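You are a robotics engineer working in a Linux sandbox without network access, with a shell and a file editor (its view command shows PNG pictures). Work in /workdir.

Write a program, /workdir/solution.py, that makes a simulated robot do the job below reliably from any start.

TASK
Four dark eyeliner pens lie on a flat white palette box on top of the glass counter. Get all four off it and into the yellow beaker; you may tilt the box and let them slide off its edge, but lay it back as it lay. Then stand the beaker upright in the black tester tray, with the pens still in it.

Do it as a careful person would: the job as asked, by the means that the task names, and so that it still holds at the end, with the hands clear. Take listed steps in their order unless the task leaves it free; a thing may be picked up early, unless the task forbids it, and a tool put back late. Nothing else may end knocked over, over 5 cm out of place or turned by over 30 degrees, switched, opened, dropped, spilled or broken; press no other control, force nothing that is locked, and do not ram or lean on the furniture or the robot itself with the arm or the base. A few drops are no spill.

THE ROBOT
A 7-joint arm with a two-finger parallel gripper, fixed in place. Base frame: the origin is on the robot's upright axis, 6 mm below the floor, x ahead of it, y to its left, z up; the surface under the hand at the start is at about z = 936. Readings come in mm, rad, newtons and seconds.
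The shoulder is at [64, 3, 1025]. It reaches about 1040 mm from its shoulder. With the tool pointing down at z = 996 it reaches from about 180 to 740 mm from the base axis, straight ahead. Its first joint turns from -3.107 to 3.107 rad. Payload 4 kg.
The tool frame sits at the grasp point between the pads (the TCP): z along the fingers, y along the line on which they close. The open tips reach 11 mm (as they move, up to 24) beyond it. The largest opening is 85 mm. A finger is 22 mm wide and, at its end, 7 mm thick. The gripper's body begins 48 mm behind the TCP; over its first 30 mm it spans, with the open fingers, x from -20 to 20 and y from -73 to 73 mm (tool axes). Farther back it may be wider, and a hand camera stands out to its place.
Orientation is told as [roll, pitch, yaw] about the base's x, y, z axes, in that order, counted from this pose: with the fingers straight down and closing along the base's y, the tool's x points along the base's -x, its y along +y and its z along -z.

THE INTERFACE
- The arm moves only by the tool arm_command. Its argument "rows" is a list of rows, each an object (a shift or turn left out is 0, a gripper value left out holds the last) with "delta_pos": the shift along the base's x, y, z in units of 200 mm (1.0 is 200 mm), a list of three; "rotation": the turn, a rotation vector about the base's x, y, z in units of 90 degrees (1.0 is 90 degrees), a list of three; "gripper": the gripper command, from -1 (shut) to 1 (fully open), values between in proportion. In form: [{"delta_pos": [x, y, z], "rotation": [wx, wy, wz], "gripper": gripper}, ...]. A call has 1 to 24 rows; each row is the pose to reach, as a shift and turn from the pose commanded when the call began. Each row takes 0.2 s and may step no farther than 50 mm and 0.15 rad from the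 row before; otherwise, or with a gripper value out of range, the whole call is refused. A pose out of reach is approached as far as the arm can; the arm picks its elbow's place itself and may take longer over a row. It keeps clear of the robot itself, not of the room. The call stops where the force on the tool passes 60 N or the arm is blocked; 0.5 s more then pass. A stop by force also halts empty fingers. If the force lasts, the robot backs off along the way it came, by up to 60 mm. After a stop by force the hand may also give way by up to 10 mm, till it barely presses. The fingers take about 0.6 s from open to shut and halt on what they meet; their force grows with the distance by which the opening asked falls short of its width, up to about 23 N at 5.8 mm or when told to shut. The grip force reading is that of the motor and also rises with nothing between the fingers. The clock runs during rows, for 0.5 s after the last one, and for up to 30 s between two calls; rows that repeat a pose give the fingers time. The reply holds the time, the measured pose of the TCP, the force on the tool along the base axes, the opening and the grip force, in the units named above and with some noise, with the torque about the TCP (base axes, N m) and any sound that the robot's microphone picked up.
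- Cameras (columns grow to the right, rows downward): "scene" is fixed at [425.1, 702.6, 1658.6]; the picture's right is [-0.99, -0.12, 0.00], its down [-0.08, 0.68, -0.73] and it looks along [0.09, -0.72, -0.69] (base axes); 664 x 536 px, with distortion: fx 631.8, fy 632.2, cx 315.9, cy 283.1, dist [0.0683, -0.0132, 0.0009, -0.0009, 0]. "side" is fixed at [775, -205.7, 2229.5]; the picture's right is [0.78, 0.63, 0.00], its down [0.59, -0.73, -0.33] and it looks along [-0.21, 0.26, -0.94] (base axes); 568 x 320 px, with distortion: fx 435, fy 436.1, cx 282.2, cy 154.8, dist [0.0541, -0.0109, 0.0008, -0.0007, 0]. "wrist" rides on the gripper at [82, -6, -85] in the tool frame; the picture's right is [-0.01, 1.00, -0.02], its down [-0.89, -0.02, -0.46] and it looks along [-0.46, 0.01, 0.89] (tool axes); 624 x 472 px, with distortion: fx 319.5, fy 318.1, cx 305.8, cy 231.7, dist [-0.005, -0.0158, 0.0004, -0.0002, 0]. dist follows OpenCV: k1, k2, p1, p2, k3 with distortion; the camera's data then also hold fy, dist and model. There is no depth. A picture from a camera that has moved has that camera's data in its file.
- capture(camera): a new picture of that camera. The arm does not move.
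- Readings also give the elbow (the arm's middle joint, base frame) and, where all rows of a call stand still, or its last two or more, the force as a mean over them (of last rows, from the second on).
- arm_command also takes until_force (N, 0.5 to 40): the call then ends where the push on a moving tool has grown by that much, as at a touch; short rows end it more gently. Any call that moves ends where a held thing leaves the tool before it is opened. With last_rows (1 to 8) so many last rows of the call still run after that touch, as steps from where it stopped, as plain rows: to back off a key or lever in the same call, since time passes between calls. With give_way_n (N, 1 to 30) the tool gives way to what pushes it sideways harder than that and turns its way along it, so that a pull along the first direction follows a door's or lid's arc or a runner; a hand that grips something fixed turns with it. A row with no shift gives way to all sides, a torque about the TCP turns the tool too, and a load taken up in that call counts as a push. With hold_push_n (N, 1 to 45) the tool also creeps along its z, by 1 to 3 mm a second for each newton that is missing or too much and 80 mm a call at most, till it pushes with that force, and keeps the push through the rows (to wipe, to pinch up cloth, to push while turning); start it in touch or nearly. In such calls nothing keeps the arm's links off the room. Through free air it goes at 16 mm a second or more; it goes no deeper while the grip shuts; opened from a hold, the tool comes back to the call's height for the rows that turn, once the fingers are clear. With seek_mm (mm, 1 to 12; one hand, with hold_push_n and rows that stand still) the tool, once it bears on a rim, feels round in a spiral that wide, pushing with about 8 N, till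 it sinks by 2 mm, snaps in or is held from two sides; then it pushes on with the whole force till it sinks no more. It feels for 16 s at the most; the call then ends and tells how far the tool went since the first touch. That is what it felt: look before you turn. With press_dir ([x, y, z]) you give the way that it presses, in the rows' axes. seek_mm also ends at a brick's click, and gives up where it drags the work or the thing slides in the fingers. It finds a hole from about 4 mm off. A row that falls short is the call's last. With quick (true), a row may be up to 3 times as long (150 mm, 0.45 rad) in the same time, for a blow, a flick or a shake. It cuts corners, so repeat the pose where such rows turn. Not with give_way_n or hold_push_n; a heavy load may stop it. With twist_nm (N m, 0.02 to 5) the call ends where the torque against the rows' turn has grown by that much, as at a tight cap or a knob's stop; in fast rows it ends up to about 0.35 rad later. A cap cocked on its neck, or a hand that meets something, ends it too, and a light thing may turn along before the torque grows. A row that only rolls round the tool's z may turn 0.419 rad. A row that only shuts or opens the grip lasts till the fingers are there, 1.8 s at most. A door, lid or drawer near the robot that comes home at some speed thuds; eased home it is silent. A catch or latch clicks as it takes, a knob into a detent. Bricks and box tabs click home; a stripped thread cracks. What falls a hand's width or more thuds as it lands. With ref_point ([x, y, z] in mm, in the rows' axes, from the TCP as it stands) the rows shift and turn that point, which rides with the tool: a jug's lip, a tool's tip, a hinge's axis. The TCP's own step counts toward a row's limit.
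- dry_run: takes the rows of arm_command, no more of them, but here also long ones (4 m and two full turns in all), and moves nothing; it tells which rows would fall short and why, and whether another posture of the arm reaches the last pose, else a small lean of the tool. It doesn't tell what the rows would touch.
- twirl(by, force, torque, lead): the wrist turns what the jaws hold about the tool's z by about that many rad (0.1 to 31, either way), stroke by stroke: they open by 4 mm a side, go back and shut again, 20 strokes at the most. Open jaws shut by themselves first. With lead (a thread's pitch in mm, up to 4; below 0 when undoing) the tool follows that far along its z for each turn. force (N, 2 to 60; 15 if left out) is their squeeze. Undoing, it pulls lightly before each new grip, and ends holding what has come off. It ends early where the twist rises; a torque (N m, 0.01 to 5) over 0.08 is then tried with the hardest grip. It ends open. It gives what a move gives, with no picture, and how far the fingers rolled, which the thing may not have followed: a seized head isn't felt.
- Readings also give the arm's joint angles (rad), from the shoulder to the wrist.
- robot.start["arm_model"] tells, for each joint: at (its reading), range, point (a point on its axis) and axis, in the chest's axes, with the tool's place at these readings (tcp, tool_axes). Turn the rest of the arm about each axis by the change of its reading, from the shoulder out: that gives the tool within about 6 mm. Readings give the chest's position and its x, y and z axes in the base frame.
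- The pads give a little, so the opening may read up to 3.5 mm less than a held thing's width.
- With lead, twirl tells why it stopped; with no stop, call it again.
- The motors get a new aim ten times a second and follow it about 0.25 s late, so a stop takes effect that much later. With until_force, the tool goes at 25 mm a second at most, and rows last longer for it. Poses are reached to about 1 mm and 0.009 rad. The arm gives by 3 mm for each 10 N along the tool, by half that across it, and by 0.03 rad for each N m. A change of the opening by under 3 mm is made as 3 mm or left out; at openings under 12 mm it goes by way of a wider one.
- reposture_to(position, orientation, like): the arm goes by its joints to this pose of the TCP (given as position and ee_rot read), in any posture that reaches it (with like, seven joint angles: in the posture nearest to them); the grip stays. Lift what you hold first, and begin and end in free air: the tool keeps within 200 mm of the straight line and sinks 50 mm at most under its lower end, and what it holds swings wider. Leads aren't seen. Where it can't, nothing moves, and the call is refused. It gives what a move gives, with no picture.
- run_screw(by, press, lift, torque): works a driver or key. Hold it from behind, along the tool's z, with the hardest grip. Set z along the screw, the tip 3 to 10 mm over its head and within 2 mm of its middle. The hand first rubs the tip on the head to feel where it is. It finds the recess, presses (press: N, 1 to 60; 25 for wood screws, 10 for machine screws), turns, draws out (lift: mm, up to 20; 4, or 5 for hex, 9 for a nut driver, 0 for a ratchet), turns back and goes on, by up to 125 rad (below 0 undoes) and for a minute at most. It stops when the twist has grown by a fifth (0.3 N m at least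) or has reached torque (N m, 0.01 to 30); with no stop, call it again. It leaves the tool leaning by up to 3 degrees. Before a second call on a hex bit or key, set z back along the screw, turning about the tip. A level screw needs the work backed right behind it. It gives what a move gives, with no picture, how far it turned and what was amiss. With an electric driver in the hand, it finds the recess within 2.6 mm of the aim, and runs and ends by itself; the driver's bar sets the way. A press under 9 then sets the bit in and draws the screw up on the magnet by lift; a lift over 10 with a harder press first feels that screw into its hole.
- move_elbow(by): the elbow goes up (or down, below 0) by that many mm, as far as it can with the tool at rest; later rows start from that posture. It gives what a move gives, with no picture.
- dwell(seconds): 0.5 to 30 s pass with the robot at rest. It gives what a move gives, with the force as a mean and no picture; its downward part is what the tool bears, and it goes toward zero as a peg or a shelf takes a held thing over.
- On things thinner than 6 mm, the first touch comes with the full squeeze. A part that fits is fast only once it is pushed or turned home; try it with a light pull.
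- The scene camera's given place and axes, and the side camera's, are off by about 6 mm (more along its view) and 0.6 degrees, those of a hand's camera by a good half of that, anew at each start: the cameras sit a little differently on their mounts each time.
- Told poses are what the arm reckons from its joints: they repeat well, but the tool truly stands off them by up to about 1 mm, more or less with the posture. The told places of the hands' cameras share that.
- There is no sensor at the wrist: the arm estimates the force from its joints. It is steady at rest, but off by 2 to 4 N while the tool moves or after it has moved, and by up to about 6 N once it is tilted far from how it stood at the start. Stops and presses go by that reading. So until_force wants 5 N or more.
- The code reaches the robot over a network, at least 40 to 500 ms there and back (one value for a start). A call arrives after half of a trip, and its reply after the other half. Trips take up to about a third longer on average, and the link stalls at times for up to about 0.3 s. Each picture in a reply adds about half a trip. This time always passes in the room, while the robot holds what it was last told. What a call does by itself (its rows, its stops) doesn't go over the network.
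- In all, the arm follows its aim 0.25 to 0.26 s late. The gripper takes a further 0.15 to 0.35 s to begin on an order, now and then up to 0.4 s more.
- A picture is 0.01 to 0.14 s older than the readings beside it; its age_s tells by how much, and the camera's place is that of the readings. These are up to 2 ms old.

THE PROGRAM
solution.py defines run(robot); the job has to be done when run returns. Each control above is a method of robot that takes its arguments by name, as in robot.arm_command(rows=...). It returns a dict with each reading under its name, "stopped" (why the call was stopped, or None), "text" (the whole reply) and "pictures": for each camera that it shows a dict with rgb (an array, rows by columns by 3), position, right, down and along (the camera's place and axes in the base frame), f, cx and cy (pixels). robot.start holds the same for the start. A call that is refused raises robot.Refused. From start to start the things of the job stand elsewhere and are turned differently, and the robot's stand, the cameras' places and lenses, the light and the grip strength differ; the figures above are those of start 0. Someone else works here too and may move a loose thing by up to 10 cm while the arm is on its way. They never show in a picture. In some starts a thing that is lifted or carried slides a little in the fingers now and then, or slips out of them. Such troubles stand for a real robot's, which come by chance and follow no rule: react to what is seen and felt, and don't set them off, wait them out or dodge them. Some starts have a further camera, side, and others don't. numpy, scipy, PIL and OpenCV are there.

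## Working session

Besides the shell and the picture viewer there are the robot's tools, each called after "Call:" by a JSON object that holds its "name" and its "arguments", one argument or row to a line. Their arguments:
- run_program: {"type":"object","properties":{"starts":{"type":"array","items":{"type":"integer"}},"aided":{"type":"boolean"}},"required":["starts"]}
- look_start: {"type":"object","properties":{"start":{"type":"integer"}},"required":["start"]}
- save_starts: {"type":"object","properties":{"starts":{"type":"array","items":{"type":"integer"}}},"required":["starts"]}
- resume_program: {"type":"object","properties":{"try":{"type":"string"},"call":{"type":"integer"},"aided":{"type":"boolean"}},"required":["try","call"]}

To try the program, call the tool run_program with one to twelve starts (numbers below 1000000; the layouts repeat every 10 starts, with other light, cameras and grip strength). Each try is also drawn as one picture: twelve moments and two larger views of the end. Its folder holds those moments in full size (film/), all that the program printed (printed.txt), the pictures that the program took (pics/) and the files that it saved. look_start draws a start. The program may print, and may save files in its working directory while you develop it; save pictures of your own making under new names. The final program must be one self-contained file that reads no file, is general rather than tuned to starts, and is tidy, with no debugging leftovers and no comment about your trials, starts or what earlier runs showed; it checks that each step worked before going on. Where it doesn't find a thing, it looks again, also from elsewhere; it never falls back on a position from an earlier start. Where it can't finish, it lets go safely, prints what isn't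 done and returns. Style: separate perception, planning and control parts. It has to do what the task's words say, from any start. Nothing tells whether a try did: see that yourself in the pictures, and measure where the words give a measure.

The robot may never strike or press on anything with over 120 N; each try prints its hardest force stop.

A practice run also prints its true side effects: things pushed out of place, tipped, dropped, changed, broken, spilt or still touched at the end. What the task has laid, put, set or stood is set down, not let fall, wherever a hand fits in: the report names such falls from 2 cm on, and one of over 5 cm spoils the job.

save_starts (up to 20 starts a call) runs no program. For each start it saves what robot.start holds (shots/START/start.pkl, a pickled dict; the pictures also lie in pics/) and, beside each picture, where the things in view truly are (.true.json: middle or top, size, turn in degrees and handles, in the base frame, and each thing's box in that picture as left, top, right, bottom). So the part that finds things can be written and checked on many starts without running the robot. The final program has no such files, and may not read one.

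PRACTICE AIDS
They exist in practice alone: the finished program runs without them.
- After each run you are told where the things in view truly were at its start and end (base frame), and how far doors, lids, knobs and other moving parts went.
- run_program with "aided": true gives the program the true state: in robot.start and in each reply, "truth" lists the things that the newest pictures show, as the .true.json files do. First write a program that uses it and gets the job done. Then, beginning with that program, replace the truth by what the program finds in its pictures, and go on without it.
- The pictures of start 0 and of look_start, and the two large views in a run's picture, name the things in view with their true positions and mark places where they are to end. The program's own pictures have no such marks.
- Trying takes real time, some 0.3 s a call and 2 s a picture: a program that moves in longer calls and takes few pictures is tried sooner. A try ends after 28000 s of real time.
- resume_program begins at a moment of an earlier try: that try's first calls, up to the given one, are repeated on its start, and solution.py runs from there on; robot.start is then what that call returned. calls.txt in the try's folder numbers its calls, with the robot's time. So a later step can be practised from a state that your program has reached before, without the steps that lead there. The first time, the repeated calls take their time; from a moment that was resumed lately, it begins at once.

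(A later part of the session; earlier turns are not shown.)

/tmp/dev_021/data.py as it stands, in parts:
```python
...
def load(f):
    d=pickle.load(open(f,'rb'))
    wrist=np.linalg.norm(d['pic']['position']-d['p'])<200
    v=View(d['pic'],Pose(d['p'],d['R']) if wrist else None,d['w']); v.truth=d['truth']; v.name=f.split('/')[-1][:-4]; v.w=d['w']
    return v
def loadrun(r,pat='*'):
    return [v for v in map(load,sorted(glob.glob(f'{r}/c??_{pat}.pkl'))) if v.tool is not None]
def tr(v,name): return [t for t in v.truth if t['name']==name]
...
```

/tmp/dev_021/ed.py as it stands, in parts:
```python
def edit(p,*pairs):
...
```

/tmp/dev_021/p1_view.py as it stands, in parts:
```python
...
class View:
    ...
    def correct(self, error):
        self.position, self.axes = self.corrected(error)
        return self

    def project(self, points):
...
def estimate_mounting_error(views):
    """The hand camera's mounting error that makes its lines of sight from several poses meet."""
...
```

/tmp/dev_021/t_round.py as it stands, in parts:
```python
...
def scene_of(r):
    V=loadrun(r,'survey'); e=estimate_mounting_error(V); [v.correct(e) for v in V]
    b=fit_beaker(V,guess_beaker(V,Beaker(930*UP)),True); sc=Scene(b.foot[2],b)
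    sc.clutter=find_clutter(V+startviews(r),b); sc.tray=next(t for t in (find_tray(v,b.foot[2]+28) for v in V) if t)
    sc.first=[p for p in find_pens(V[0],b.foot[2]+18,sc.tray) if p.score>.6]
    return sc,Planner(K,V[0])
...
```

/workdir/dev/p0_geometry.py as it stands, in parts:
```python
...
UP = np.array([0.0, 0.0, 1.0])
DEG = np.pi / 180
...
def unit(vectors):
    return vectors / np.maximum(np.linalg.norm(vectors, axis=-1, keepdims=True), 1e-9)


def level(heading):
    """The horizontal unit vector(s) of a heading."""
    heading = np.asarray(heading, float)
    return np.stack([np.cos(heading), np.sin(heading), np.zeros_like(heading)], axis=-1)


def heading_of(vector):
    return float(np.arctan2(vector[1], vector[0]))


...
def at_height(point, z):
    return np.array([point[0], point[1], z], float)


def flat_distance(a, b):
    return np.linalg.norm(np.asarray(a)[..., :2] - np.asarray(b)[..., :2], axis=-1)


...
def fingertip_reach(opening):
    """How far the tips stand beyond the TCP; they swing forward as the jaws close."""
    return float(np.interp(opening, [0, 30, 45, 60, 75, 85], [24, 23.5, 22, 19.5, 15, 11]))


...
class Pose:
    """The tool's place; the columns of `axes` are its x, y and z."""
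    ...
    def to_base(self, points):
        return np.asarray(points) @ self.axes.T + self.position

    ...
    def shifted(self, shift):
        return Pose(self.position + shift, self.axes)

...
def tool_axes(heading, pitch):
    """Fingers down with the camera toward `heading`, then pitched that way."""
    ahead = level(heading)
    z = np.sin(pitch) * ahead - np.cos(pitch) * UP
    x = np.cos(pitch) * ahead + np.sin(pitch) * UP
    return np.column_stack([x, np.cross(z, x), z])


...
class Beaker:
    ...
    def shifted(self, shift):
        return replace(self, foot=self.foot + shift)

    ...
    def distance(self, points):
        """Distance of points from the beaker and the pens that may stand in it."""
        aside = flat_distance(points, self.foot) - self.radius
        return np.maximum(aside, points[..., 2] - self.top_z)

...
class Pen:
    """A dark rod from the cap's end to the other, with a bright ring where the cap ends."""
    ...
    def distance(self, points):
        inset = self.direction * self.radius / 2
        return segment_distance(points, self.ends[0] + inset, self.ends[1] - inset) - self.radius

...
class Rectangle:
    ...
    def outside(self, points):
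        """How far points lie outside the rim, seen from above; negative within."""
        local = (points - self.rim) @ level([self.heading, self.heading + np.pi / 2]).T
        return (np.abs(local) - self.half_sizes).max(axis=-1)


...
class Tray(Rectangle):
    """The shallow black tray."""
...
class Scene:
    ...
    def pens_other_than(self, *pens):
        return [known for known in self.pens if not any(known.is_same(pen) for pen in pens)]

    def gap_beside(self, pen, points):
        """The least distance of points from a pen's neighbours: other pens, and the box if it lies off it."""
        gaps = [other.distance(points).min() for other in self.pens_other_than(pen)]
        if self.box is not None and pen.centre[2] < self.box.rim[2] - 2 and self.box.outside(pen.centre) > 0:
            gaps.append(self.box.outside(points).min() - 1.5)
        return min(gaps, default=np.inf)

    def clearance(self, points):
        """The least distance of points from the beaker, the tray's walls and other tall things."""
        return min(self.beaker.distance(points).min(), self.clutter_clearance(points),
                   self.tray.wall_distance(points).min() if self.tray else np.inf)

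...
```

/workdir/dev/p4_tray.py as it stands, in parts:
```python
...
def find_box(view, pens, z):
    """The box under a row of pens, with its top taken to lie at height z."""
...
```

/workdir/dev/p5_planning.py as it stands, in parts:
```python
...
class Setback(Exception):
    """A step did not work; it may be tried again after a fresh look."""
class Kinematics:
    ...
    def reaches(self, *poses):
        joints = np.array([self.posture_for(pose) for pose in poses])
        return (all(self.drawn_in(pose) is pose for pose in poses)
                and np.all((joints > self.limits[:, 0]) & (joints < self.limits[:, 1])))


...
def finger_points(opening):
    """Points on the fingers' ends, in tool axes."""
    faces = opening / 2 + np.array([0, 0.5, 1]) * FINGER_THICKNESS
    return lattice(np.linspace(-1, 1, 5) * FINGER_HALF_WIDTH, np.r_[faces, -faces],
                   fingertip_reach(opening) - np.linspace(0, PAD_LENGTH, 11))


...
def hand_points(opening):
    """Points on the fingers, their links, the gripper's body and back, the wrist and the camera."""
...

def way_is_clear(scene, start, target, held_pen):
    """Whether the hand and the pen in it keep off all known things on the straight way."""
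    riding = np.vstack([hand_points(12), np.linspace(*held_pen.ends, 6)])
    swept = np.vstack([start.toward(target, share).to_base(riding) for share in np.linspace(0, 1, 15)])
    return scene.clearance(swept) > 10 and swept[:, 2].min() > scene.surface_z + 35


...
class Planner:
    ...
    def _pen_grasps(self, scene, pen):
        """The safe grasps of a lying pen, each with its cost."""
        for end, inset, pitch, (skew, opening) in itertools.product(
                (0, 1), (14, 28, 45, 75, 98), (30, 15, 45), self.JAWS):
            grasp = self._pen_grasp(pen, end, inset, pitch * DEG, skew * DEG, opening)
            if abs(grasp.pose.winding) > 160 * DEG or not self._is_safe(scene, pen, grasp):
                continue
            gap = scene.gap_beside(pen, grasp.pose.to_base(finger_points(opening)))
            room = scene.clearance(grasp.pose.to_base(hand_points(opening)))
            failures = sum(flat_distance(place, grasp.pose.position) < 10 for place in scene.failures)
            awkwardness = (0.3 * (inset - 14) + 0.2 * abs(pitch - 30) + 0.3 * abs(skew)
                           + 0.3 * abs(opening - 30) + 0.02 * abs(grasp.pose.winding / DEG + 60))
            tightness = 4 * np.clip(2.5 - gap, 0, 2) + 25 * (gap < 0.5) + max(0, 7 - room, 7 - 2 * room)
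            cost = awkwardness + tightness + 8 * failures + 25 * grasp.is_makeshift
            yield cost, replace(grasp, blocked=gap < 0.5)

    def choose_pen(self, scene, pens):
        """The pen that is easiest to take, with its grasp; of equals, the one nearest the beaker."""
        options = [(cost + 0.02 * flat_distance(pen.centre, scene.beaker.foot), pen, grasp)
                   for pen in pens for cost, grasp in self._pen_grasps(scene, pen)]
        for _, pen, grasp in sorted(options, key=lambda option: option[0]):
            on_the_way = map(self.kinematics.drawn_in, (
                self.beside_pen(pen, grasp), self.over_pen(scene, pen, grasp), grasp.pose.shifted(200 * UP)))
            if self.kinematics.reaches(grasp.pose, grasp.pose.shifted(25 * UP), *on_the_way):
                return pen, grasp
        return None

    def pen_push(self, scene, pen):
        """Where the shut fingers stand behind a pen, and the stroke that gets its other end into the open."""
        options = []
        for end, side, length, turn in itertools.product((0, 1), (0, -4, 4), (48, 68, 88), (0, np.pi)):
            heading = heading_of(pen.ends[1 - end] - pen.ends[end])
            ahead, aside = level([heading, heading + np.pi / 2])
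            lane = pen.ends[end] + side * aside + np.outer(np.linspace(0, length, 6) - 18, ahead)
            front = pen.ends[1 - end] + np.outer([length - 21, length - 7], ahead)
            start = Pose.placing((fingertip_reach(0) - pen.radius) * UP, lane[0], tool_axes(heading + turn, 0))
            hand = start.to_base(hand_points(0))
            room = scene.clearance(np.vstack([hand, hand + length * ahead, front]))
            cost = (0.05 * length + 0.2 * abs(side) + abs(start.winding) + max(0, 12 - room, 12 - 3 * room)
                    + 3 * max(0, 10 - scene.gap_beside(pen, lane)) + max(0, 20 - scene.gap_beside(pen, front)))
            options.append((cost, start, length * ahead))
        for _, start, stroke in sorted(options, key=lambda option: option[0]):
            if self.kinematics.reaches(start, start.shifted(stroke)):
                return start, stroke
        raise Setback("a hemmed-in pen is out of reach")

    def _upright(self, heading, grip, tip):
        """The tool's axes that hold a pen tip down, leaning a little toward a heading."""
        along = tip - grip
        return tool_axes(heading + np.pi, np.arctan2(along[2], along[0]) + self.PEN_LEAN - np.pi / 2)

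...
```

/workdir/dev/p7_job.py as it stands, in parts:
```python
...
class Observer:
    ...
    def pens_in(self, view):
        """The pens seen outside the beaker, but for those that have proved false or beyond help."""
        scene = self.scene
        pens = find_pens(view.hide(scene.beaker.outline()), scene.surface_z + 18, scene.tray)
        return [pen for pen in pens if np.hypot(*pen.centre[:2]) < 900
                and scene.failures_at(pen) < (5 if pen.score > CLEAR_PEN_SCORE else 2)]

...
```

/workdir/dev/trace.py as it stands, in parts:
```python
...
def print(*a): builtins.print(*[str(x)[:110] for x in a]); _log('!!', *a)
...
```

```bash
cd /workdir
for s in 40 49; do echo == $s; grep -E "Setback|place_pen Pen|feel|plan_for|find_box|look c.. (place|search)|pens_in \[P" runs/022_start$s/log.txt | awk '/look c/{printf "%s ", $3; next} /pens_in/{if(seen)print substr($0,1,150); next} /place_pen Pen/{ex=1; next} /plan_for/{if(ex)print substr($0,13,150); ex=0; next} /hemmed/{n++; if(n=='$((s==40?1:2))')seen=1} {print substr($0,1,70)}' | tr -s ' ' | tail -42; done
```

```text
== 40
 = find_box Rect[464.2 163.6 953.9]s0.47
c06 c07 [Pen[440.6 220.8 957.8 513.8 128.9 957.3]L117s0.78, Grasp(Pose[445.3 214.9 978.5]w-77 o30 e0 i14 p30)]
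 = feel True [ 0.4 1. 13. ]
!! Setback: SCEN boxside
 = feel False [-0.3 0.3 0.6]
!! Setback: scenario boxside.
c09 c10 c11 [Pen[414.2 199.4 960.1 487. 108.1 959.4]L117s0.78, Grasp(Pose[418.9 193.5 980.8]w-76 o30 e0 i14 p30)]
 = feel True [ 0.4 -0.4 11. ]
 = feel False [-0. 0.3 0.1]
c15 c16 [Pen[387.6 178.1 959.4 460.4 85.8 959.5]L118s0.79, Grasp(Pose[392.2 172.2 980.2]w-75 o30 e0 i14 p30)]
 = feel True [ 0.3 0.8 12.2]
 = feel False [ 0.2 -0.2 -0.4]
c20 c21 [Pen[467.6 242.1 958.4 539. 149.9 960. ]L117s0.78, Grasp(Pose[472.3 236.1 979.4]w-79 o30 e0 i14 p30)]
 = feel True [ 0.4 0.8 11.6]
!! Setback: SCEN trayside
 = feel False [-0.5 1. -0.2]
!! Setback: scenario trayside.
c23 c24 c25 [Pen[490. 256.2 945.1 560.7 165. 946.6]L115s0.77, Grasp(Pose[517.8 220.3 966.3]w-75 o30 e0 i45 p15)]
 = feel True [ 0.7 0.4 18.2]
 = feel False [-0.1 0.4 0.1]
!! Setback: a hemmed-in pen had to be pushed free first.
c27 = pens_in [Pen[528.6 54.8 955.9 596.2 143.9 955.9]L112s0.80, Pen[441.6 314.6 955.9 509.1 227.1 955.9]L111s0.75]
c28 = pens_in [Pen[436.5 319.9 955.9 505.3 232.2 955.9]L112s0.79]
c29 [Pen[440. 321.9 942.9 512.5 228.2 945.3]L118s0.73, Grasp(Pose[440.5 321.3 962.4]w-88 o30 e0 i14 p45)]
 = feel True [ 0.2 0. 11.7]
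 = feel False [ 0.1 -0. -0.2]
c33 = pens_in [Pen[527. 52.3 955.9 595.1 140.3 955.9]L111s0.75]
c34 [Pen[530.6 50.8 945. 601.2 142.7 945.4]L116s0.79, Grasp(Pose[535.2 56.8 965.8]w46 o30 e0 i14 p30)]
 = feel True [-0.1 0.1 13.3]
!! Setback: the pen is not between the fingers.
c36 c37 c38 c39 = pens_in [Pen[527.4 53.3 955.9 596.6 137.6 955.9]L109s0.56]
c40 c41 c42 c43 c44 c45 = pens_in [Pen[525.5 53. 955.9 595.5 139.9 955.9]L112s0.61]
c46 [Pen[528.6 53.9 949.1 599.7 140.7 949.1]L112s0.78, Grasp(Pose[542.3 70.6 969.9]w43 o19 e0 i28 p30)]
 = feel True [-0.6 -0.5 9.8]
!! Setback: the pen is not between the fingers.
c48 c49 c50 c51 c52 c53 c54 c55 c56 c57 = feel False [ 0.1 0.1 -0.1]
 = feel True [-0. -0.5 13. ]
c67 == 49
!! Setback: scenario boxside.
c09 c10 c11 [Pen[527.3 294.7 932.9 605.1 204.2 932.1]L119s0.73, Grasp(Pose[536.7 283.8 953.4]w-77 o30 e0 i14 p15)]
 = feel True [-0.1 0.2 11.6]
 = feel False [ 0.1 -0.3 -0.3]
!! Setback: a hemmed-in pen had to be pushed free first.
c13 c14 c15 [Pen[478. 236.9 948.1 559.1 149.8 946.9]L119s0.76, Grasp(Pose[483.1 231.4 968.7]w-73 o30 e0 i14 p30)]
 = feel True [-0.2 0.6 12.2]
 = feel False [ 0.1 0.6 -0.3]
c19 c20 [Pen[449.7 211.1 947.1 531.4 123.2 947.2]L120s0.76, Grasp(Pose[454.9 205.6 967.9]w-71 o30 e0 i14 p30)]
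 = feel True [-0.2 0.1 13.5]
 = feel False [ 0.4 -0.1 0.1]
c24 c25 [Pen[422.6 185.1 947. 501.9 97. 949.6]L119s0.77, Grasp(Pose[427.6 179.5 968.1]w-71 o30 e0 i14 p30)]
 = feel True [-0. 0.2 13.6]
!! Setback: SCEN trayside
 = feel False [0.2 0.9 0.3]
!! Setback: scenario trayside.
c27 c28 c29 [Pen[476.6 356.6 932.2 552.9 266.7 930.8]L118s0.73, Grasp(Pose[481.5 350.9 952.8]w-86 o30 e0 i14 p30)]
 = feel True [ 0.4 -0.3 54.1]
!! Setback: the hand met something on its way down to a pen.
c31 c32 [Pen[475.4 355.6 932.3 553.2 265.7 930.5]L119s0.75, Grasp(Pose[480.3 349.9 952.9]w-85 o30 e0 i14 p30)]
 = feel True [-0.6 0. 52.7]
!! Setback: the hand met something on its way down to a pen.
c34 c35 [Pen[475.8 356. 931.5 553.3 265.9 929.9]L119s0.75, Grasp(Pose[480.7 350.3 952.1]w-85 o30 e0 i14 p30)]
 = feel True [ 0.3 0.6 54.2]
!! Setback: the hand met something on its way down to a pen.
c37 c38 [Pen[475.8 355.6 930.8 553. 265.5 930.6]L119s0.76, Grasp(Pose[480.7 349.9 951.6]w-85 o30 e0 i14 p30)]
 = feel True [-0.1 0.2 54.7]
!! Setback: the hand met something on its way down to a pen.
c40 c41 [Pen[476.1 357.3 928.5 552.6 266.4 931.6]L119s0.77, Grasp(Pose[523.4 301.1 951. ]w100 o30 e1 i45 p15)]
 = feel True [-0. -0.3 12.4]
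 = feel False [0.2 0.1 0.2]
!! Setback: a hemmed-in pen had to be pushed free first.
c43 c44 = pens_in [Pen[673.8 211. 945.1 783.8 186.3 945.1]L113s0.72]
c45 = pens_in [Pen[672.8 205.5 945.1 782.3 179.4 945.1]L113s0.75]
c46 [Pen[674.8 208.7 933. 790.5 182.3 932. ]L119s0.75, Grasp(Pose[682.2 207.1 953.6]w-30 o30 e0 i14 p30)]
 = feel True [-0.7 -0.1 9.6]
 = feel False [ 0.2 0.6 -0. ]
c50 c51 c52 c53 c54 c55 c56 c57 c58 = pens_in [Pen[254.2 263.2 945.1 341.9 171.8 945.1]L127s0.42]
c59 c60 !! Setback: a closer look showed no pen where one was expected.
c62 c63 c64 c65 c66 c67 c68 c69 c70 c71 = feel False [-0.8 -0.3 -0.1]
 = feel True [-0.2 0.5 12.1]
c81 
```

```bash
cd /workdir && cat > /tmp/c.py <<'E'
__name__='x'
exec(open('/workdir/dev/t_round.py').read())
r='runs/022_start49'; sc,P=scene_of(r); V=loadrun(r,'survey'); sc.box=find_box(V[0],sc.first,sc.surface_z+16)
pen=Pen(np.array([[476.6,356.6,932.2],[552.9,266.7,930.8]]))
for c,g in sorted(P._pen_grasps(sc,pen),key=lambda o:o[0])[:40]:
    if K.reaches(g.pose) and not g.blocked: print(round(c),g.end,g.inset,g.opening,round(g.skew/DEG),round(np.linalg.norm(g.pose.swing)/DEG),round(sc.clearance(g.pose.to_base(hand_points(g.opening)))))
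for c,g in sorted(P._pen_grasps(sc,pen),key=lambda o:o[0]):
    if g.is_makeshift and not g.blocked and g.opening==30: print('m',K.reaches(g.pose),round(c),g.end,g.inset,round(np.linalg.norm(g.pose.swing)/DEG),round(sc.clearance(g.pose.to_base(hand_points(g.opening)))))
print([t for v in loadrun(r) for t in tr(v,'price gun')][0])
ims=[]
for v in (load(r+'/c28_place_pen.pkl'),V[1]):
    im=v.rgb.copy()
    for p,q in zip(v.project(sc.clutter.data),sc.clutter.data): cv2.circle(im,(int(p[0]),int(p[1])),1,(0,0,255),-1)
    ims.append(im)
cv2.imwrite('pics/m.png',np.hstack(ims)[...,::-1]); d=sc.clutter.data; d=d[flat_distance(d,[472,436])<110]; print(len(d),d.min(0),d.max(0))
E
python3 /tmp/c.py
```

```text
23 0 14 30 0 30 -8
25 0 14 24 0 30 -8
25 0 14 30 0 15 -7
27 0 14 19 0 30 -8
27 0 14 30 0 45 -8
27 0 14 24 0 15 -7
28 0 14 24 0 45 -8
29 0 14 19 0 15 -7
29 0 28 30 0 30 -9
29 0 14 36 22 30 -7
30 0 14 19 0 45 -8
31 0 28 24 0 30 -9
31 0 28 30 0 15 -8
32 0 28 19 0 30 -9
33 0 14 36 22 15 -7
33 0 28 30 0 45 -9
33 0 28 24 0 15 -8
34 0 14 36 22 45 -8
34 0 28 36 22 30 -7
34 0 28 19 0 15 -8
34 0 28 24 0 45 -9
36 0 28 19 0 45 -9
38 0 28 36 22 15 -7
39 0 28 36 22 45 -8
42 0 14 52 45 30 -7
43 0 14 52 45 15 -6
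m True 53 1 98 30 8
m True 56 1 98 45 23
m True 62 1 98 15 2
{'name': 'price gun', 'centre': [472.0, 436.0, 981.0], 'size': [195.0, 44.0, 116.0], 'yaw': -1.0, 'tilt': 0, 'foot_top_z': [923.0, 1039.0]}
516 [404.5 386.  957.2] [ 574.5  466.  1077.2]
```

View /workdir/pics/m.png

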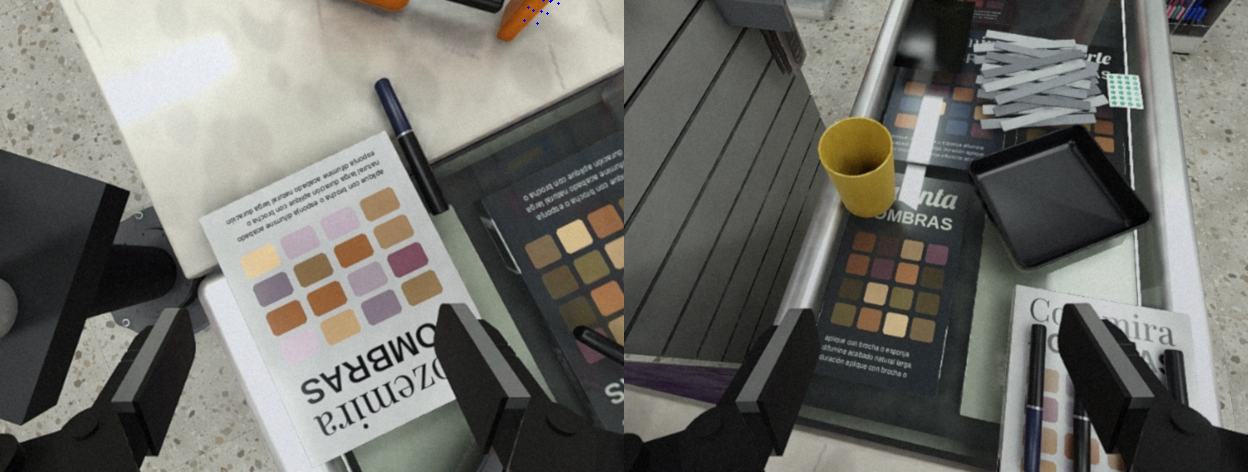

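```bash
cd /workdir && python3 - <<'E'
exec(open('/workdir/dev/ed.py').read())
edit('p0_geometry.py',
(('    def gap_beside','    def clearance'),
'''    def gap_beside(self, pen, points):
        """The least distance of points from what may hem a pen in: other pens, the box and the tray."""
        gaps = [other.distance(points) for other in self.pens_other_than(pen)]
        for thing in filter(None, (self.box, self.tray)):
            if thing.outside(pen.centre) > 0:
                gaps.append(thing.outside(points) - 1.5)
            elif thing is self.tray:
                gaps.append(-thing.outside(points) - Tray.WALL)
        return np.min(gaps, initial=np.inf)

'''))
edit('p5_planning.py',
(('            gap = scene.gap_beside(pen, grasp.pose','    def choose_pen'),
'''            gap = scene.gap_beside(pen, grasp.pose.to_base(finger_points(opening)))
            failures = sum(flat_distance(place, grasp.pose.position) < 10 for place in scene.failures)
            awkwardness = (0.3 * (inset - 14) + 0.2 * abs(pitch - 30) + 0.3 * abs(skew)
                           + 0.3 * abs(opening - 30) + 0.02 * abs(grasp.pose.winding / DEG + 60))
            risk = (4 * np.clip(2.5 - gap, 0, 2) + 30 * (gap < 0.5) + 12 * failures
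                    + crowding(scene, grasp.pose.to_base(hand_points(opening))))
            yield awkwardness + risk, replace(grasp, blocked=gap < 0.5)

'''),
('def way_is_clear(','''def crowding(scene, points):
    """A cost that grows as points near a tall thing, and steeply once they may touch it."""
    room = scene.clearance(points)
    return max(0, 7 - room, 7 - 6 * room)


def way_is_clear('''),
(('    def pen_push','    def _upright'),
'''    def _pen_pushes(self, scene, pen):
        """Ways to push a pen lengthwise, each with its cost and that of the grasp which would follow."""
        scene = replace(scene, pens=scene.pens_other_than(pen))
        for end, length in itertools.product((0, 1), (48, 68, 88)):
            heading = heading_of(pen.ends[1 - end] - pen.ends[end])
            ahead, aside = level([heading, heading + np.pi / 2])
            pushed = Pen(pen.ends + (length - 7) * ahead)
            afterwards = min((cost for cost, grasp in self._pen_grasps(scene, pushed)
                              if self.kinematics.reaches(grasp.pose)), default=100)
            for side, turn in itertools.product((0, -4, 4), (0, np.pi)):
                lane = pen.ends[end] + side * aside + np.outer(np.linspace(0, length, 6) - 18, ahead)
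                start = Pose(lane[0] + (fingertip_reach(0) - pen.radius) * UP, tool_axes(heading + turn, 0))
                hand = start.to_base(hand_points(0))
                risk = (3 * max(0, 10 - scene.gap_beside(pen, lane)) + crowding(scene, pushed.ends)
                        + crowding(scene, np.vstack([hand, hand + length * ahead])))
                awkwardness = 0.05 * length + 0.2 * abs(side) + abs(start.winding)
                yield afterwards + risk + awkwardness, start, length * ahead

    def pen_push(self, scene, pen):
        """Where the shut fingers stand behind a hemmed-in pen, and the stroke that frees it."""
        for _, start, stroke in cheapest_first(self._pen_pushes(scene, pen)):
            if self.kinematics.reaches(start, start.shifted(stroke)):
                return start, stroke
        raise Setback("a hemmed-in pen is out of reach")

'''),
('sorted(options, key=lambda option: option[0])','cheapest_first(options)'),
('def crowding(','''def cheapest_first(options):
    return sorted(options, key=lambda option: option[0])


def crowding('''))
edit('p7_job.py',('(5 if pen.score','(6 if pen.score'))
E
awk 'length>110 {print FILENAME": "FNR": "length}' dev/p[0-9]*.py
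cat > /tmp/c.py <<'E'
__name__='x'
exec(open('/workdir/dev/t_round.py').read())
def d(g): return f'e{g.end}i{g.inset}o{g.opening}p{np.linalg.norm(g.pose.swing)/DEG:.0f}r{sc.clearance(g.pose.to_base(hand_points(g.opening))):.0f}'+'B'*g.blocked
for r in sorted(glob.glob('runs/021*')):
    sc,P=scene_of(r); V=loadrun(r,'survey'); z=sc.surface_z; bx=sc.box=find_box(V[0].correct(estimate_mounting_error(V)),sc.first,z+16)
    u = level(bx.heading); u = u * np.sign(u @ (sc.tray.rim - bx.rim)); w = np.cross(UP, u); sc.pens=sc.first; out=[d(P.choose_pen(sc,[p])[1]) for p in sc.first]
    tn = max(level(sc.tray.heading + np.arange(4) * np.pi / 2), key=lambda n: n @ (bx.rim + 150 * w - sc.tray.rim))
    o=sc.first[0]
    for c,v,oth in ((at_height(bx.rim+(bx.half_sizes[1]+7)*w,z+6),u,[]),(at_height(sc.tray.rim+(sc.tray.half_sizes.mean()+7)*tn+35*w-tn*(35*w@tn),z+6),np.cross(tn,UP),[]),(o.centre+13.5*w,u,[o])):
        pen=Pen(np.array([c-58*v,c+58*v])); out.append('|')
        for k in range(3):
            sc.pens=[pen]+oth; ch=P.choose_pen(sc,[pen])
            if not ch: out.append('NONE'); break
            if not ch[1].blocked: out.append(d(ch[1])); break
            t=time.time(); s,st=P.pen_push(sc,pen); t=time.time()-t; out.append(f'push{st@v:.0f}'); pen=Pen(pen.ends+st-7*unit(st))
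    print(r[-3:],*out,round(t,1))
E
python3 /tmp/c.py
```

```text
Traceback (most recent call last):
  File "/tmp/c.py", line 6, in <module>
    u = level(bx.heading); u = u * np.sign(u @ (sc.tray.rim - bx.rim)); w = np.cross(UP, u); sc.pens=sc.first; out=[d(P.choose_pen(sc,[p])[1]) for p in sc.first]
                                                                                                                    ~^^^^^^^^^^^^^^^^^^^^^^^^^
  File "/tmp/c.py", line 3, in d
    def d(g): return f'e{g.end}i{g.inset}o{g.opening}p{np.linalg.norm(g.pose.swing)/DEG:.0f}r{sc.clearance(g.pose.to_base(hand_points(g.opening))):.0f}'+'B'*g.blocked
                                                                                                                                                         ~~~^~~~~~~~~~
TypeError: can't multiply sequence by non-int of type 'numpy.bool'
```

```bash
cd /workdir && cat dev/build.sh && cat /tmp/c.py && wc -l dev/p[0-9]*.py
```

```text
#!/bin/bash
# build.sh [final]
cd /workdir; cat dev/p[0-9]*.py > solution.py
[ "$1" = final ] || cat dev/trace.py >> solution.py
python3 -m pyflakes solution.py 2>/dev/null | head; python3 -m py_compile solution.py
__name__='x'
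exec(open('/workdir/dev/t_round.py').read())
def d(g): return f'e{g.end}i{g.inset}o{g.opening}p{np.linalg.norm(g.pose.swing)/DEG:.0f}r{sc.clearance(g.pose.to_base(hand_points(g.opening))):.0f}'+'B'*g.blocked
for r in sorted(glob.glob('runs/021*')):
    sc,P=scene_of(r); V=loadrun(r,'survey'); z=sc.surface_z; bx=sc.box=find_box(V[0].correct(estimate_mounting_error(V)),sc.first,z+16)
    u = level(bx.heading); u = u * np.sign(u @ (sc.tray.rim - bx.rim)); w = np.cross(UP, u); sc.pens=sc.first; out=[d(P.choose_pen(sc,[p])[1]) for p in sc.first]
    tn = max(level(sc.tray.heading + np.arange(4) * np.pi / 2), key=lambda n: n @ (bx.rim + 150 * w - sc.tray.rim))
    o=sc.first[0]
    for c,v,oth in ((at_height(bx.rim+(bx.half_sizes[1]+7)*w,z+6),u,[]),(at_height(sc.tray.rim+(sc.tray.half_sizes.mean()+7)*tn+35*w-tn*(35*w@tn),z+6),np.cross(tn,UP),[]),(o.centre+13.5*w,u,[o])):
        pen=Pen(np.array([c-58*v,c+58*v])); out.append('|')
        for k in range(3):
            sc.pens=[pen]+oth; ch=P.choose_pen(sc,[pen])
            if not ch: out.append('NONE'); break
            if not ch[1].blocked: out.append(d(ch[1])); break
            t=time.time(); s,st=P.pen_push(sc,pen); t=time.time()-t; out.append(f'push{st@v:.0f}'); pen=Pen(pen.ends+st-7*unit(st))
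    print(r[-3:],*out,round(t,1))
  277 dev/p0_geometry.py
  186 dev/p1_view.py
  160 dev/p2_beaker.py
  196 dev/p3_pens.py
  108 dev/p4_tray.py
  295 dev/p5_planning.py
  111 dev/p6_control.py
  432 dev/p7_job.py
 1765 total
```

```bash
cd /workdir && cat dev/p5_planning.py
```

```text
# ======================================================================================
# Planning
# ======================================================================================

class Setback(Exception):
    """A step did not work; it may be tried again after a fresh look."""


class Kinematics:
    """The arm as a shoulder, an elbow and a ball wrist, for testing reach and choosing postures."""

    def __init__(self, start):
        model = start["arm_model"]
        chest = Pose(np.array(start["chest position"]), np.array(start["chest axes"]).T)
        tool = Pose(chest.to_base(model["tcp"]), chest.axes @ np.array(model["tool_axes"]).T)
        self.shoulder, elbow, wrist = chest.to_base(model["point"])[[1, 3, 5]]
        self.upper_arm = np.linalg.norm(elbow - self.shoulder)
        self.forearm = np.linalg.norm(wrist - elbow)
        self.wrist = tool.to_tool(wrist)
        self.limits = np.array(model["range"]) + [0.08, -0.08]

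    def drawn_in(self, pose):
        """The pose, drawn toward the robot as far as the arm's span demands."""
        arm = pose.to_base(self.wrist) - self.shoulder
        span = self.upper_arm + self.forearm - 10
        excess = np.hypot(*arm[:2]) - np.sqrt(max(span ** 2 - arm[2] ** 2, 0))
        return pose.shifted(-excess * level(heading_of(arm))) if excess > 0.1 else pose

    def posture_for(self, pose):
        """The joint angles for a pose, with the elbow straight up and the wrist least wound."""
        arm = pose.to_base(self.wrist) - self.shoulder
        upper, fore = self.upper_arm, self.forearm
        elbow = np.arccos(np.clip((arm @ arm - upper ** 2 - fore ** 2) / (2 * upper * fore), -1, 1))
        shoulder = (np.arctan2(np.hypot(*arm[:2]), arm[2])
                    - np.arctan2(fore * np.sin(elbow), upper + fore * np.cos(elbow)))
        forearm_axes = Rotation.from_euler("ZY", [heading_of(arm), shoulder + elbow]).as_matrix()
        wrist = Rotation.from_matrix(forearm_axes.T @ pose.axes * [-1, -1, 1]).as_euler("ZYZ") * [-1, 1, -1]
        if abs(wrist[0]) > 2.2:
            wrist = wrapped(wrist * [1, -1, 1] + [np.pi, 0, np.pi])
        return np.r_[heading_of(arm), shoulder, 0, elbow, wrist]

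    def reaches(self, *poses):
        joints = np.array([self.posture_for(pose) for pose in poses])
        return (all(self.drawn_in(pose) is pose for pose in poses)
                and np.all((joints > self.limits[:, 0]) & (joints < self.limits[:, 1])))


@lru_cache
def finger_points(opening):
    """Points on the fingers' ends, in tool axes."""
    faces = opening / 2 + np.array([0, 0.5, 1]) * FINGER_THICKNESS
    return lattice(np.linspace(-1, 1, 5) * FINGER_HALF_WIDTH, np.r_[faces, -faces],
                   fingertip_reach(opening) - np.linspace(0, PAD_LENGTH, 11))


@lru_cache
def hand_points(opening):
    """Points on the fingers, their links, the gripper's body and back, the wrist and the camera."""
    three = np.array([-1, 0, 1])
    return np.vstack([finger_points(opening),
                      lattice(16 * three, [-opening / 2 - 22, opening / 2 + 22], [-22, -36]),
                      lattice(20 * three, np.linspace(-68, 68, 7), [-50, -80]),
                      lattice([-56], 24 * three, [-72, -100]),
                      lattice(38 * three, 38 * three, [-90, -120, -150, -190]),
                      lattice([68], 45 * three, [-125, -155]),
                      lattice(83 + 17 * three, 19 * three, [-78, -110])])


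def cheapest_first(options):
    return sorted(options, key=lambda option: option[0])


def crowding(scene, points):
    """A cost that grows as points near a tall thing, and steeply once they may touch it."""
    room = scene.clearance(points)
    return max(0, 7 - room, 7 - 6 * room)


def way_is_clear(scene, start, target, held_pen):
    """Whether the hand and the pen in it keep off all known things on the straight way."""
    riding = np.vstack([hand_points(12), np.linspace(*held_pen.ends, 6)])
    swept = np.vstack([start.toward(target, share).to_base(riding) for share in np.linspace(0, 1, 15)])
    return scene.clearance(swept) > 10 and swept[:, 2].min() > scene.surface_z + 35


@dataclass(frozen=True)
class PenGrasp:
    """How to take a pen: `grip` is the point of its axis between the pads, in tool axes."""
    pose: Pose
    opening: float
    grip: np.ndarray
    end: int
    inset: float
    heading: float
    skew: float
    blocked: bool = False

    @property
    def is_makeshift(self):
        """Whether too little of the pen stands out of the fingers to be lowered into the beaker."""
        return self.inset > Pen.USUAL_LENGTH / 2

    def held(self, pen):
        """The pen as it should lie in the shut hand, in tool axes."""
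        outward = pen.direction * (-1 if self.end else 1)
        along = unit(outward @ self.pose.axes * [1, 0, 1])
        ends = self.grip + np.outer([-self.inset, pen.length - self.inset], along)
        return Pen(ends[::-1] if self.end else ends)


@dataclass(frozen=True)
class Insertion:
    """The poses with a held pen's tip over the beaker's mouth and at its bottom."""
    above: Pose
    release: Pose


class Planner:
    """Chooses the poses for looking, grasping and placing."""
    PEN_LEAN = 8 * DEG
    RELEASE_OPENING = 24.0
    JAWS = ((0, 30), (0, 24), (0, 19), (22, 36), (-22, 36), (45, 52), (-45, 52))    # degrees askew, opening

    def __init__(self, kinematics, hand_view):
        self.kinematics = kinematics
        self.eye = hand_view.tool.to_tool(hand_view.position)
        sight = hand_view.axes[2] @ hand_view.tool.axes
        self.squint = np.arctan2(-sight[0], sight[2])

    def lookout(self, spot, height, turn=0.0, slant=0.0, low_by=0.0):
        """A pose from which the camera sees a spot, `low_by` under the picture's middle."""
        heading = heading_of(spot) + turn
        for angle in slant + np.arange(0, 41, 5) * DEG:
            eye = spot + height * (UP - np.tan(angle) * level(heading))
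            pose = Pose.placing(self.eye, eye, tool_axes(heading, self.squint + angle + low_by))
            if self.kinematics.reaches(pose):
                return pose
        raise Setback("a place to be looked at is out of reach")

    def over_beaker(self, beaker):
        return self.lookout(beaker.foot, 290, low_by=11 * DEG)

    def _sighting(self, spot, height, axes, ahead):
        """The pose from which the camera sees a spot pass `ahead` of the open fingertips."""
        sight = axes @ (np.array([ahead, self.eye[1], fingertip_reach(FULL_OPENING)]) - self.eye)
        return Pose.placing(self.eye, spot + height * sight / sight[2], axes)

    def beside_pen(self, pen, grasp):
        """A view of a pen and its neighbours from the robot's side of it."""
        aside = level(grasp.heading + np.pi / 2)
        inward = -aside * np.copysign(1, aside @ pen.centre)
        return self._sighting(pen.centre + 85 * inward, 255, grasp.pose.axes, 62)

    def over_pen(self, scene, pen, grasp):
        """A view from right above a pen, as close as the open hand may come."""
        for height in range(190, 280, 20):
            pose = self._sighting(pen.centre, height, grasp.pose.axes, 44)
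            if scene.clearance(pose.to_base(hand_points(FULL_OPENING))) > 12:
                break
        return pose

    @staticmethod
    def _pen_grasp(pen, end, inset, pitch, skew, opening):
        outward = pen.direction * (-1 if end else 1)
        heading = heading_of(outward) + skew
        axes = tool_axes(heading, pitch)
        lowest_corner = np.array([-FINGER_HALF_WIDTH, 0, fingertip_reach(0)])
        grip = lowest_corner + (5.5 * UP + 4 * level(heading)) @ axes
        pose = Pose.placing(grip, pen.ends[end] + inset * outward, axes)
        return PenGrasp(pose, opening, grip, end, inset, heading, skew)

    @staticmethod
    def _is_safe(scene, pen, grasp):
        """Whether a grasp spares the beaker; jaws that stand askew also swing the pen as they shut."""
        swung = np.vstack(np.linspace(pen.ends, grasp.pose.to_base(grasp.held(pen).ends), 5)[1:])
        if grasp.skew and min(scene.gap_beside(pen, swung), scene.clearance(swung)) < pen.radius + 3:
            return False
        return scene.beaker.distance(grasp.pose.to_base(hand_points(grasp.opening))).min() > -2

    def _pen_grasps(self, scene, pen):
        """The safe grasps of a lying pen, each with its cost."""
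        for end, inset, pitch, (skew, opening) in itertools.product(
                (0, 1), (14, 28, 45, 75, 98), (30, 15, 45), self.JAWS):
            grasp = self._pen_grasp(pen, end, inset, pitch * DEG, skew * DEG, opening)
            if abs(grasp.pose.winding) > 160 * DEG or not self._is_safe(scene, pen, grasp):
                continue
            gap = scene.gap_beside(pen, grasp.pose.to_base(finger_points(opening)))
            failures = sum(flat_distance(place, grasp.pose.position) < 10 for place in scene.failures)
            awkwardness = (0.3 * (inset - 14) + 0.2 * abs(pitch - 30) + 0.3 * abs(skew)
                           + 0.3 * abs(opening - 30) + 0.02 * abs(grasp.pose.winding / DEG + 60))
            risk = (4 * np.clip(2.5 - gap, 0, 2) + 30 * (gap < 0.5) + 12 * failures
                    + crowding(scene, grasp.pose.to_base(hand_points(opening))))
            yield awkwardness + risk, replace(grasp, blocked=gap < 0.5)

    def choose_pen(self, scene, pens):
        """The pen that is easiest to take, with its grasp; of equals, the one nearest the beaker."""
        options = [(cost + 0.02 * flat_distance(pen.centre, scene.beaker.foot), pen, grasp)
                   for pen in pens for cost, grasp in self._pen_grasps(scene, pen)]
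        for _, pen, grasp in cheapest_first(options):
            on_the_way = map(self.kinematics.drawn_in, (
                self.beside_pen(pen, grasp), self.over_pen(scene, pen, grasp), grasp.pose.shifted(200 * UP)))
            if self.kinematics.reaches(grasp.pose, grasp.pose.shifted(25 * UP), *on_the_way):
                return pen, grasp
        return None

    def _pen_pushes(self, scene, pen):
        """Ways to push a pen lengthwise, each with its cost and that of the grasp which would follow."""
        scene = replace(scene, pens=scene.pens_other_than(pen))
        for end, length in itertools.product((0, 1), (48, 68, 88)):
            heading = heading_of(pen.ends[1 - end] - pen.ends[end])
            ahead, aside = level([heading, heading + np.pi / 2])
            pushed = Pen(pen.ends + (length - 7) * ahead)
            afterwards = min((cost for cost, grasp in self._pen_grasps(scene, pushed)
                              if self.kinematics.reaches(grasp.pose)), default=100)
            for side, turn in itertools.product((0, -4, 4), (0, np.pi)):
                lane = pen.ends[end] + side * aside + np.outer(np.linspace(0, length, 6) - 18, ahead)
                start = Pose(lane[0] + (fingertip_reach(0) - pen.radius) * UP, tool_axes(heading + turn, 0))
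                hand = start.to_base(hand_points(0))
                risk = (3 * max(0, 10 - scene.gap_beside(pen, lane)) + crowding(scene, pushed.ends)
                        + crowding(scene, np.vstack([hand, hand + length * ahead])))
                awkwardness = 0.05 * length + 0.2 * abs(side) + abs(start.winding)
                yield afterwards + risk + awkwardness, start, length * ahead

    def pen_push(self, scene, pen):
        """Where the shut fingers stand behind a hemmed-in pen, and the stroke that frees it."""
        for _, start, stroke in cheapest_first(self._pen_pushes(scene, pen)):
            if self.kinematics.reaches(start, start.shifted(stroke)):
                return start, stroke
        raise Setback("a hemmed-in pen is out of reach")

    def _upright(self, heading, grip, tip):
        """The tool's axes that hold a pen tip down, leaning a little toward a heading."""
        along = tip - grip
        return tool_axes(heading + np.pi, np.arctan2(along[2], along[0]) + self.PEN_LEAN - np.pi / 2)

    def insertion_approach(self, scene, grip, tip, winding):
        """The pose that shows both the held pen and the beaker, and the heading toward the beaker."""
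        beaker = scene.beaker
        overhead = at_height(beaker.foot, beaker.top_z + 6 + np.linalg.norm(tip - grip))
        options = []
        for turn in np.array([30, 50, 75, -30, -50, -75]) * DEG:
            heading = heading_of(beaker.foot) + turn
            before = Pose.placing(grip, overhead - 75 * level(heading),
                                  tool_axes(heading + np.pi, self.squint - 62 * DEG))
            release = Pose.placing(tip, beaker.foot + 8 * UP, self._upright(heading, grip, tip))
            room = scene.clutter_clearance(release.to_base(hand_points(self.RELEASE_OPENING)))
            cost = 3 * abs(turn) + 4 * (turn * winding > 0) + 3 * (turn < 0) + max(0, 25 - room)
            options.append((cost, before, release, heading))
        for _, before, release, heading in cheapest_first(options):
            if self.kinematics.reaches(before, release, release.raised_to(before.position[2])):
                return before, heading
        raise Setback("the beaker is out of reach with the pen upright")

    def insertions(self, scene, heading, grip, tip):
        """Ways to lower the held pen beside those already in the beaker, the roomiest first."""
        beaker, heads, feet = scene.beaker, scene.covered, -0.7 * scene.covered
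        ahead, aside = level([heading, heading + np.pi / 2])

        def room(spot):
            lane = spot + np.outer([-15, 0, 10], ahead)
            return (flat_distance(lane[:, None], heads).min(initial=10)
                    + 0.3 * flat_distance(spot, feet).min(initial=7))

        offsets = np.array([(-12, 15), (-12, -15), (-19, 0), (-3, 19), (-3, -19), (-6, 0), (8, 0)])
        spots = offsets * beaker.radius / 38 @ [ahead, aside]
        order = np.argsort([0.15 * rank - room(spot) for rank, spot in enumerate(spots)])
        fingers = np.vstack([hand_points(12), hand_points(self.RELEASE_OPENING)])
        for spot in spots[order]:
            release = Pose.placing(tip, beaker.foot + spot + 9 * UP, self._upright(heading, grip, tip))
            above = release.shifted((beaker.top_z - beaker.foot[2] - 3) * UP)
            lifts = np.arange(60.0)
            gaps = beaker.wall_distance(release.to_base(fingers) + lifts[:, None, None] * UP).min(axis=1)
            yield Insertion(above, release.shifted(lifts[gaps < 4].max(initial=0) * UP))

    def beaker_transfer(self, scene):
        """The poses that hold the beaker where it stands and in the middle of the tray.

        The hand comes a little from the side, which keeps the wrist off its singular, straight pose.
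        """
        def holding(beaker, turn, pitch):
            heading = heading_of(beaker.foot) + turn
            return Pose(at_height(beaker.foot, beaker.rim_z - 33) - (beaker.radius - 35) * level(heading),
                        tool_axes(heading, pitch))

        options = []
        for turn, pitch in lattice([22, -30, 45, -45], [55, 45, 62]) * DEG:
            grasp, place = holding(scene.beaker, turn, pitch), holding(scene.beaker_at_goal(), turn, pitch)
            room = scene.clutter_clearance(grasp.to_base(hand_points(FULL_OPENING)))
            options.append((5 * abs(turn) + 20 * abs(pitch - 52 * DEG) + max(0, 15 - room), grasp, place))
        for _, grasp, place in cheapest_first(options):
            if self.kinematics.reaches(grasp, place):
                return grasp, place
        raise Setback("the beaker or the tray is out of reach")
```

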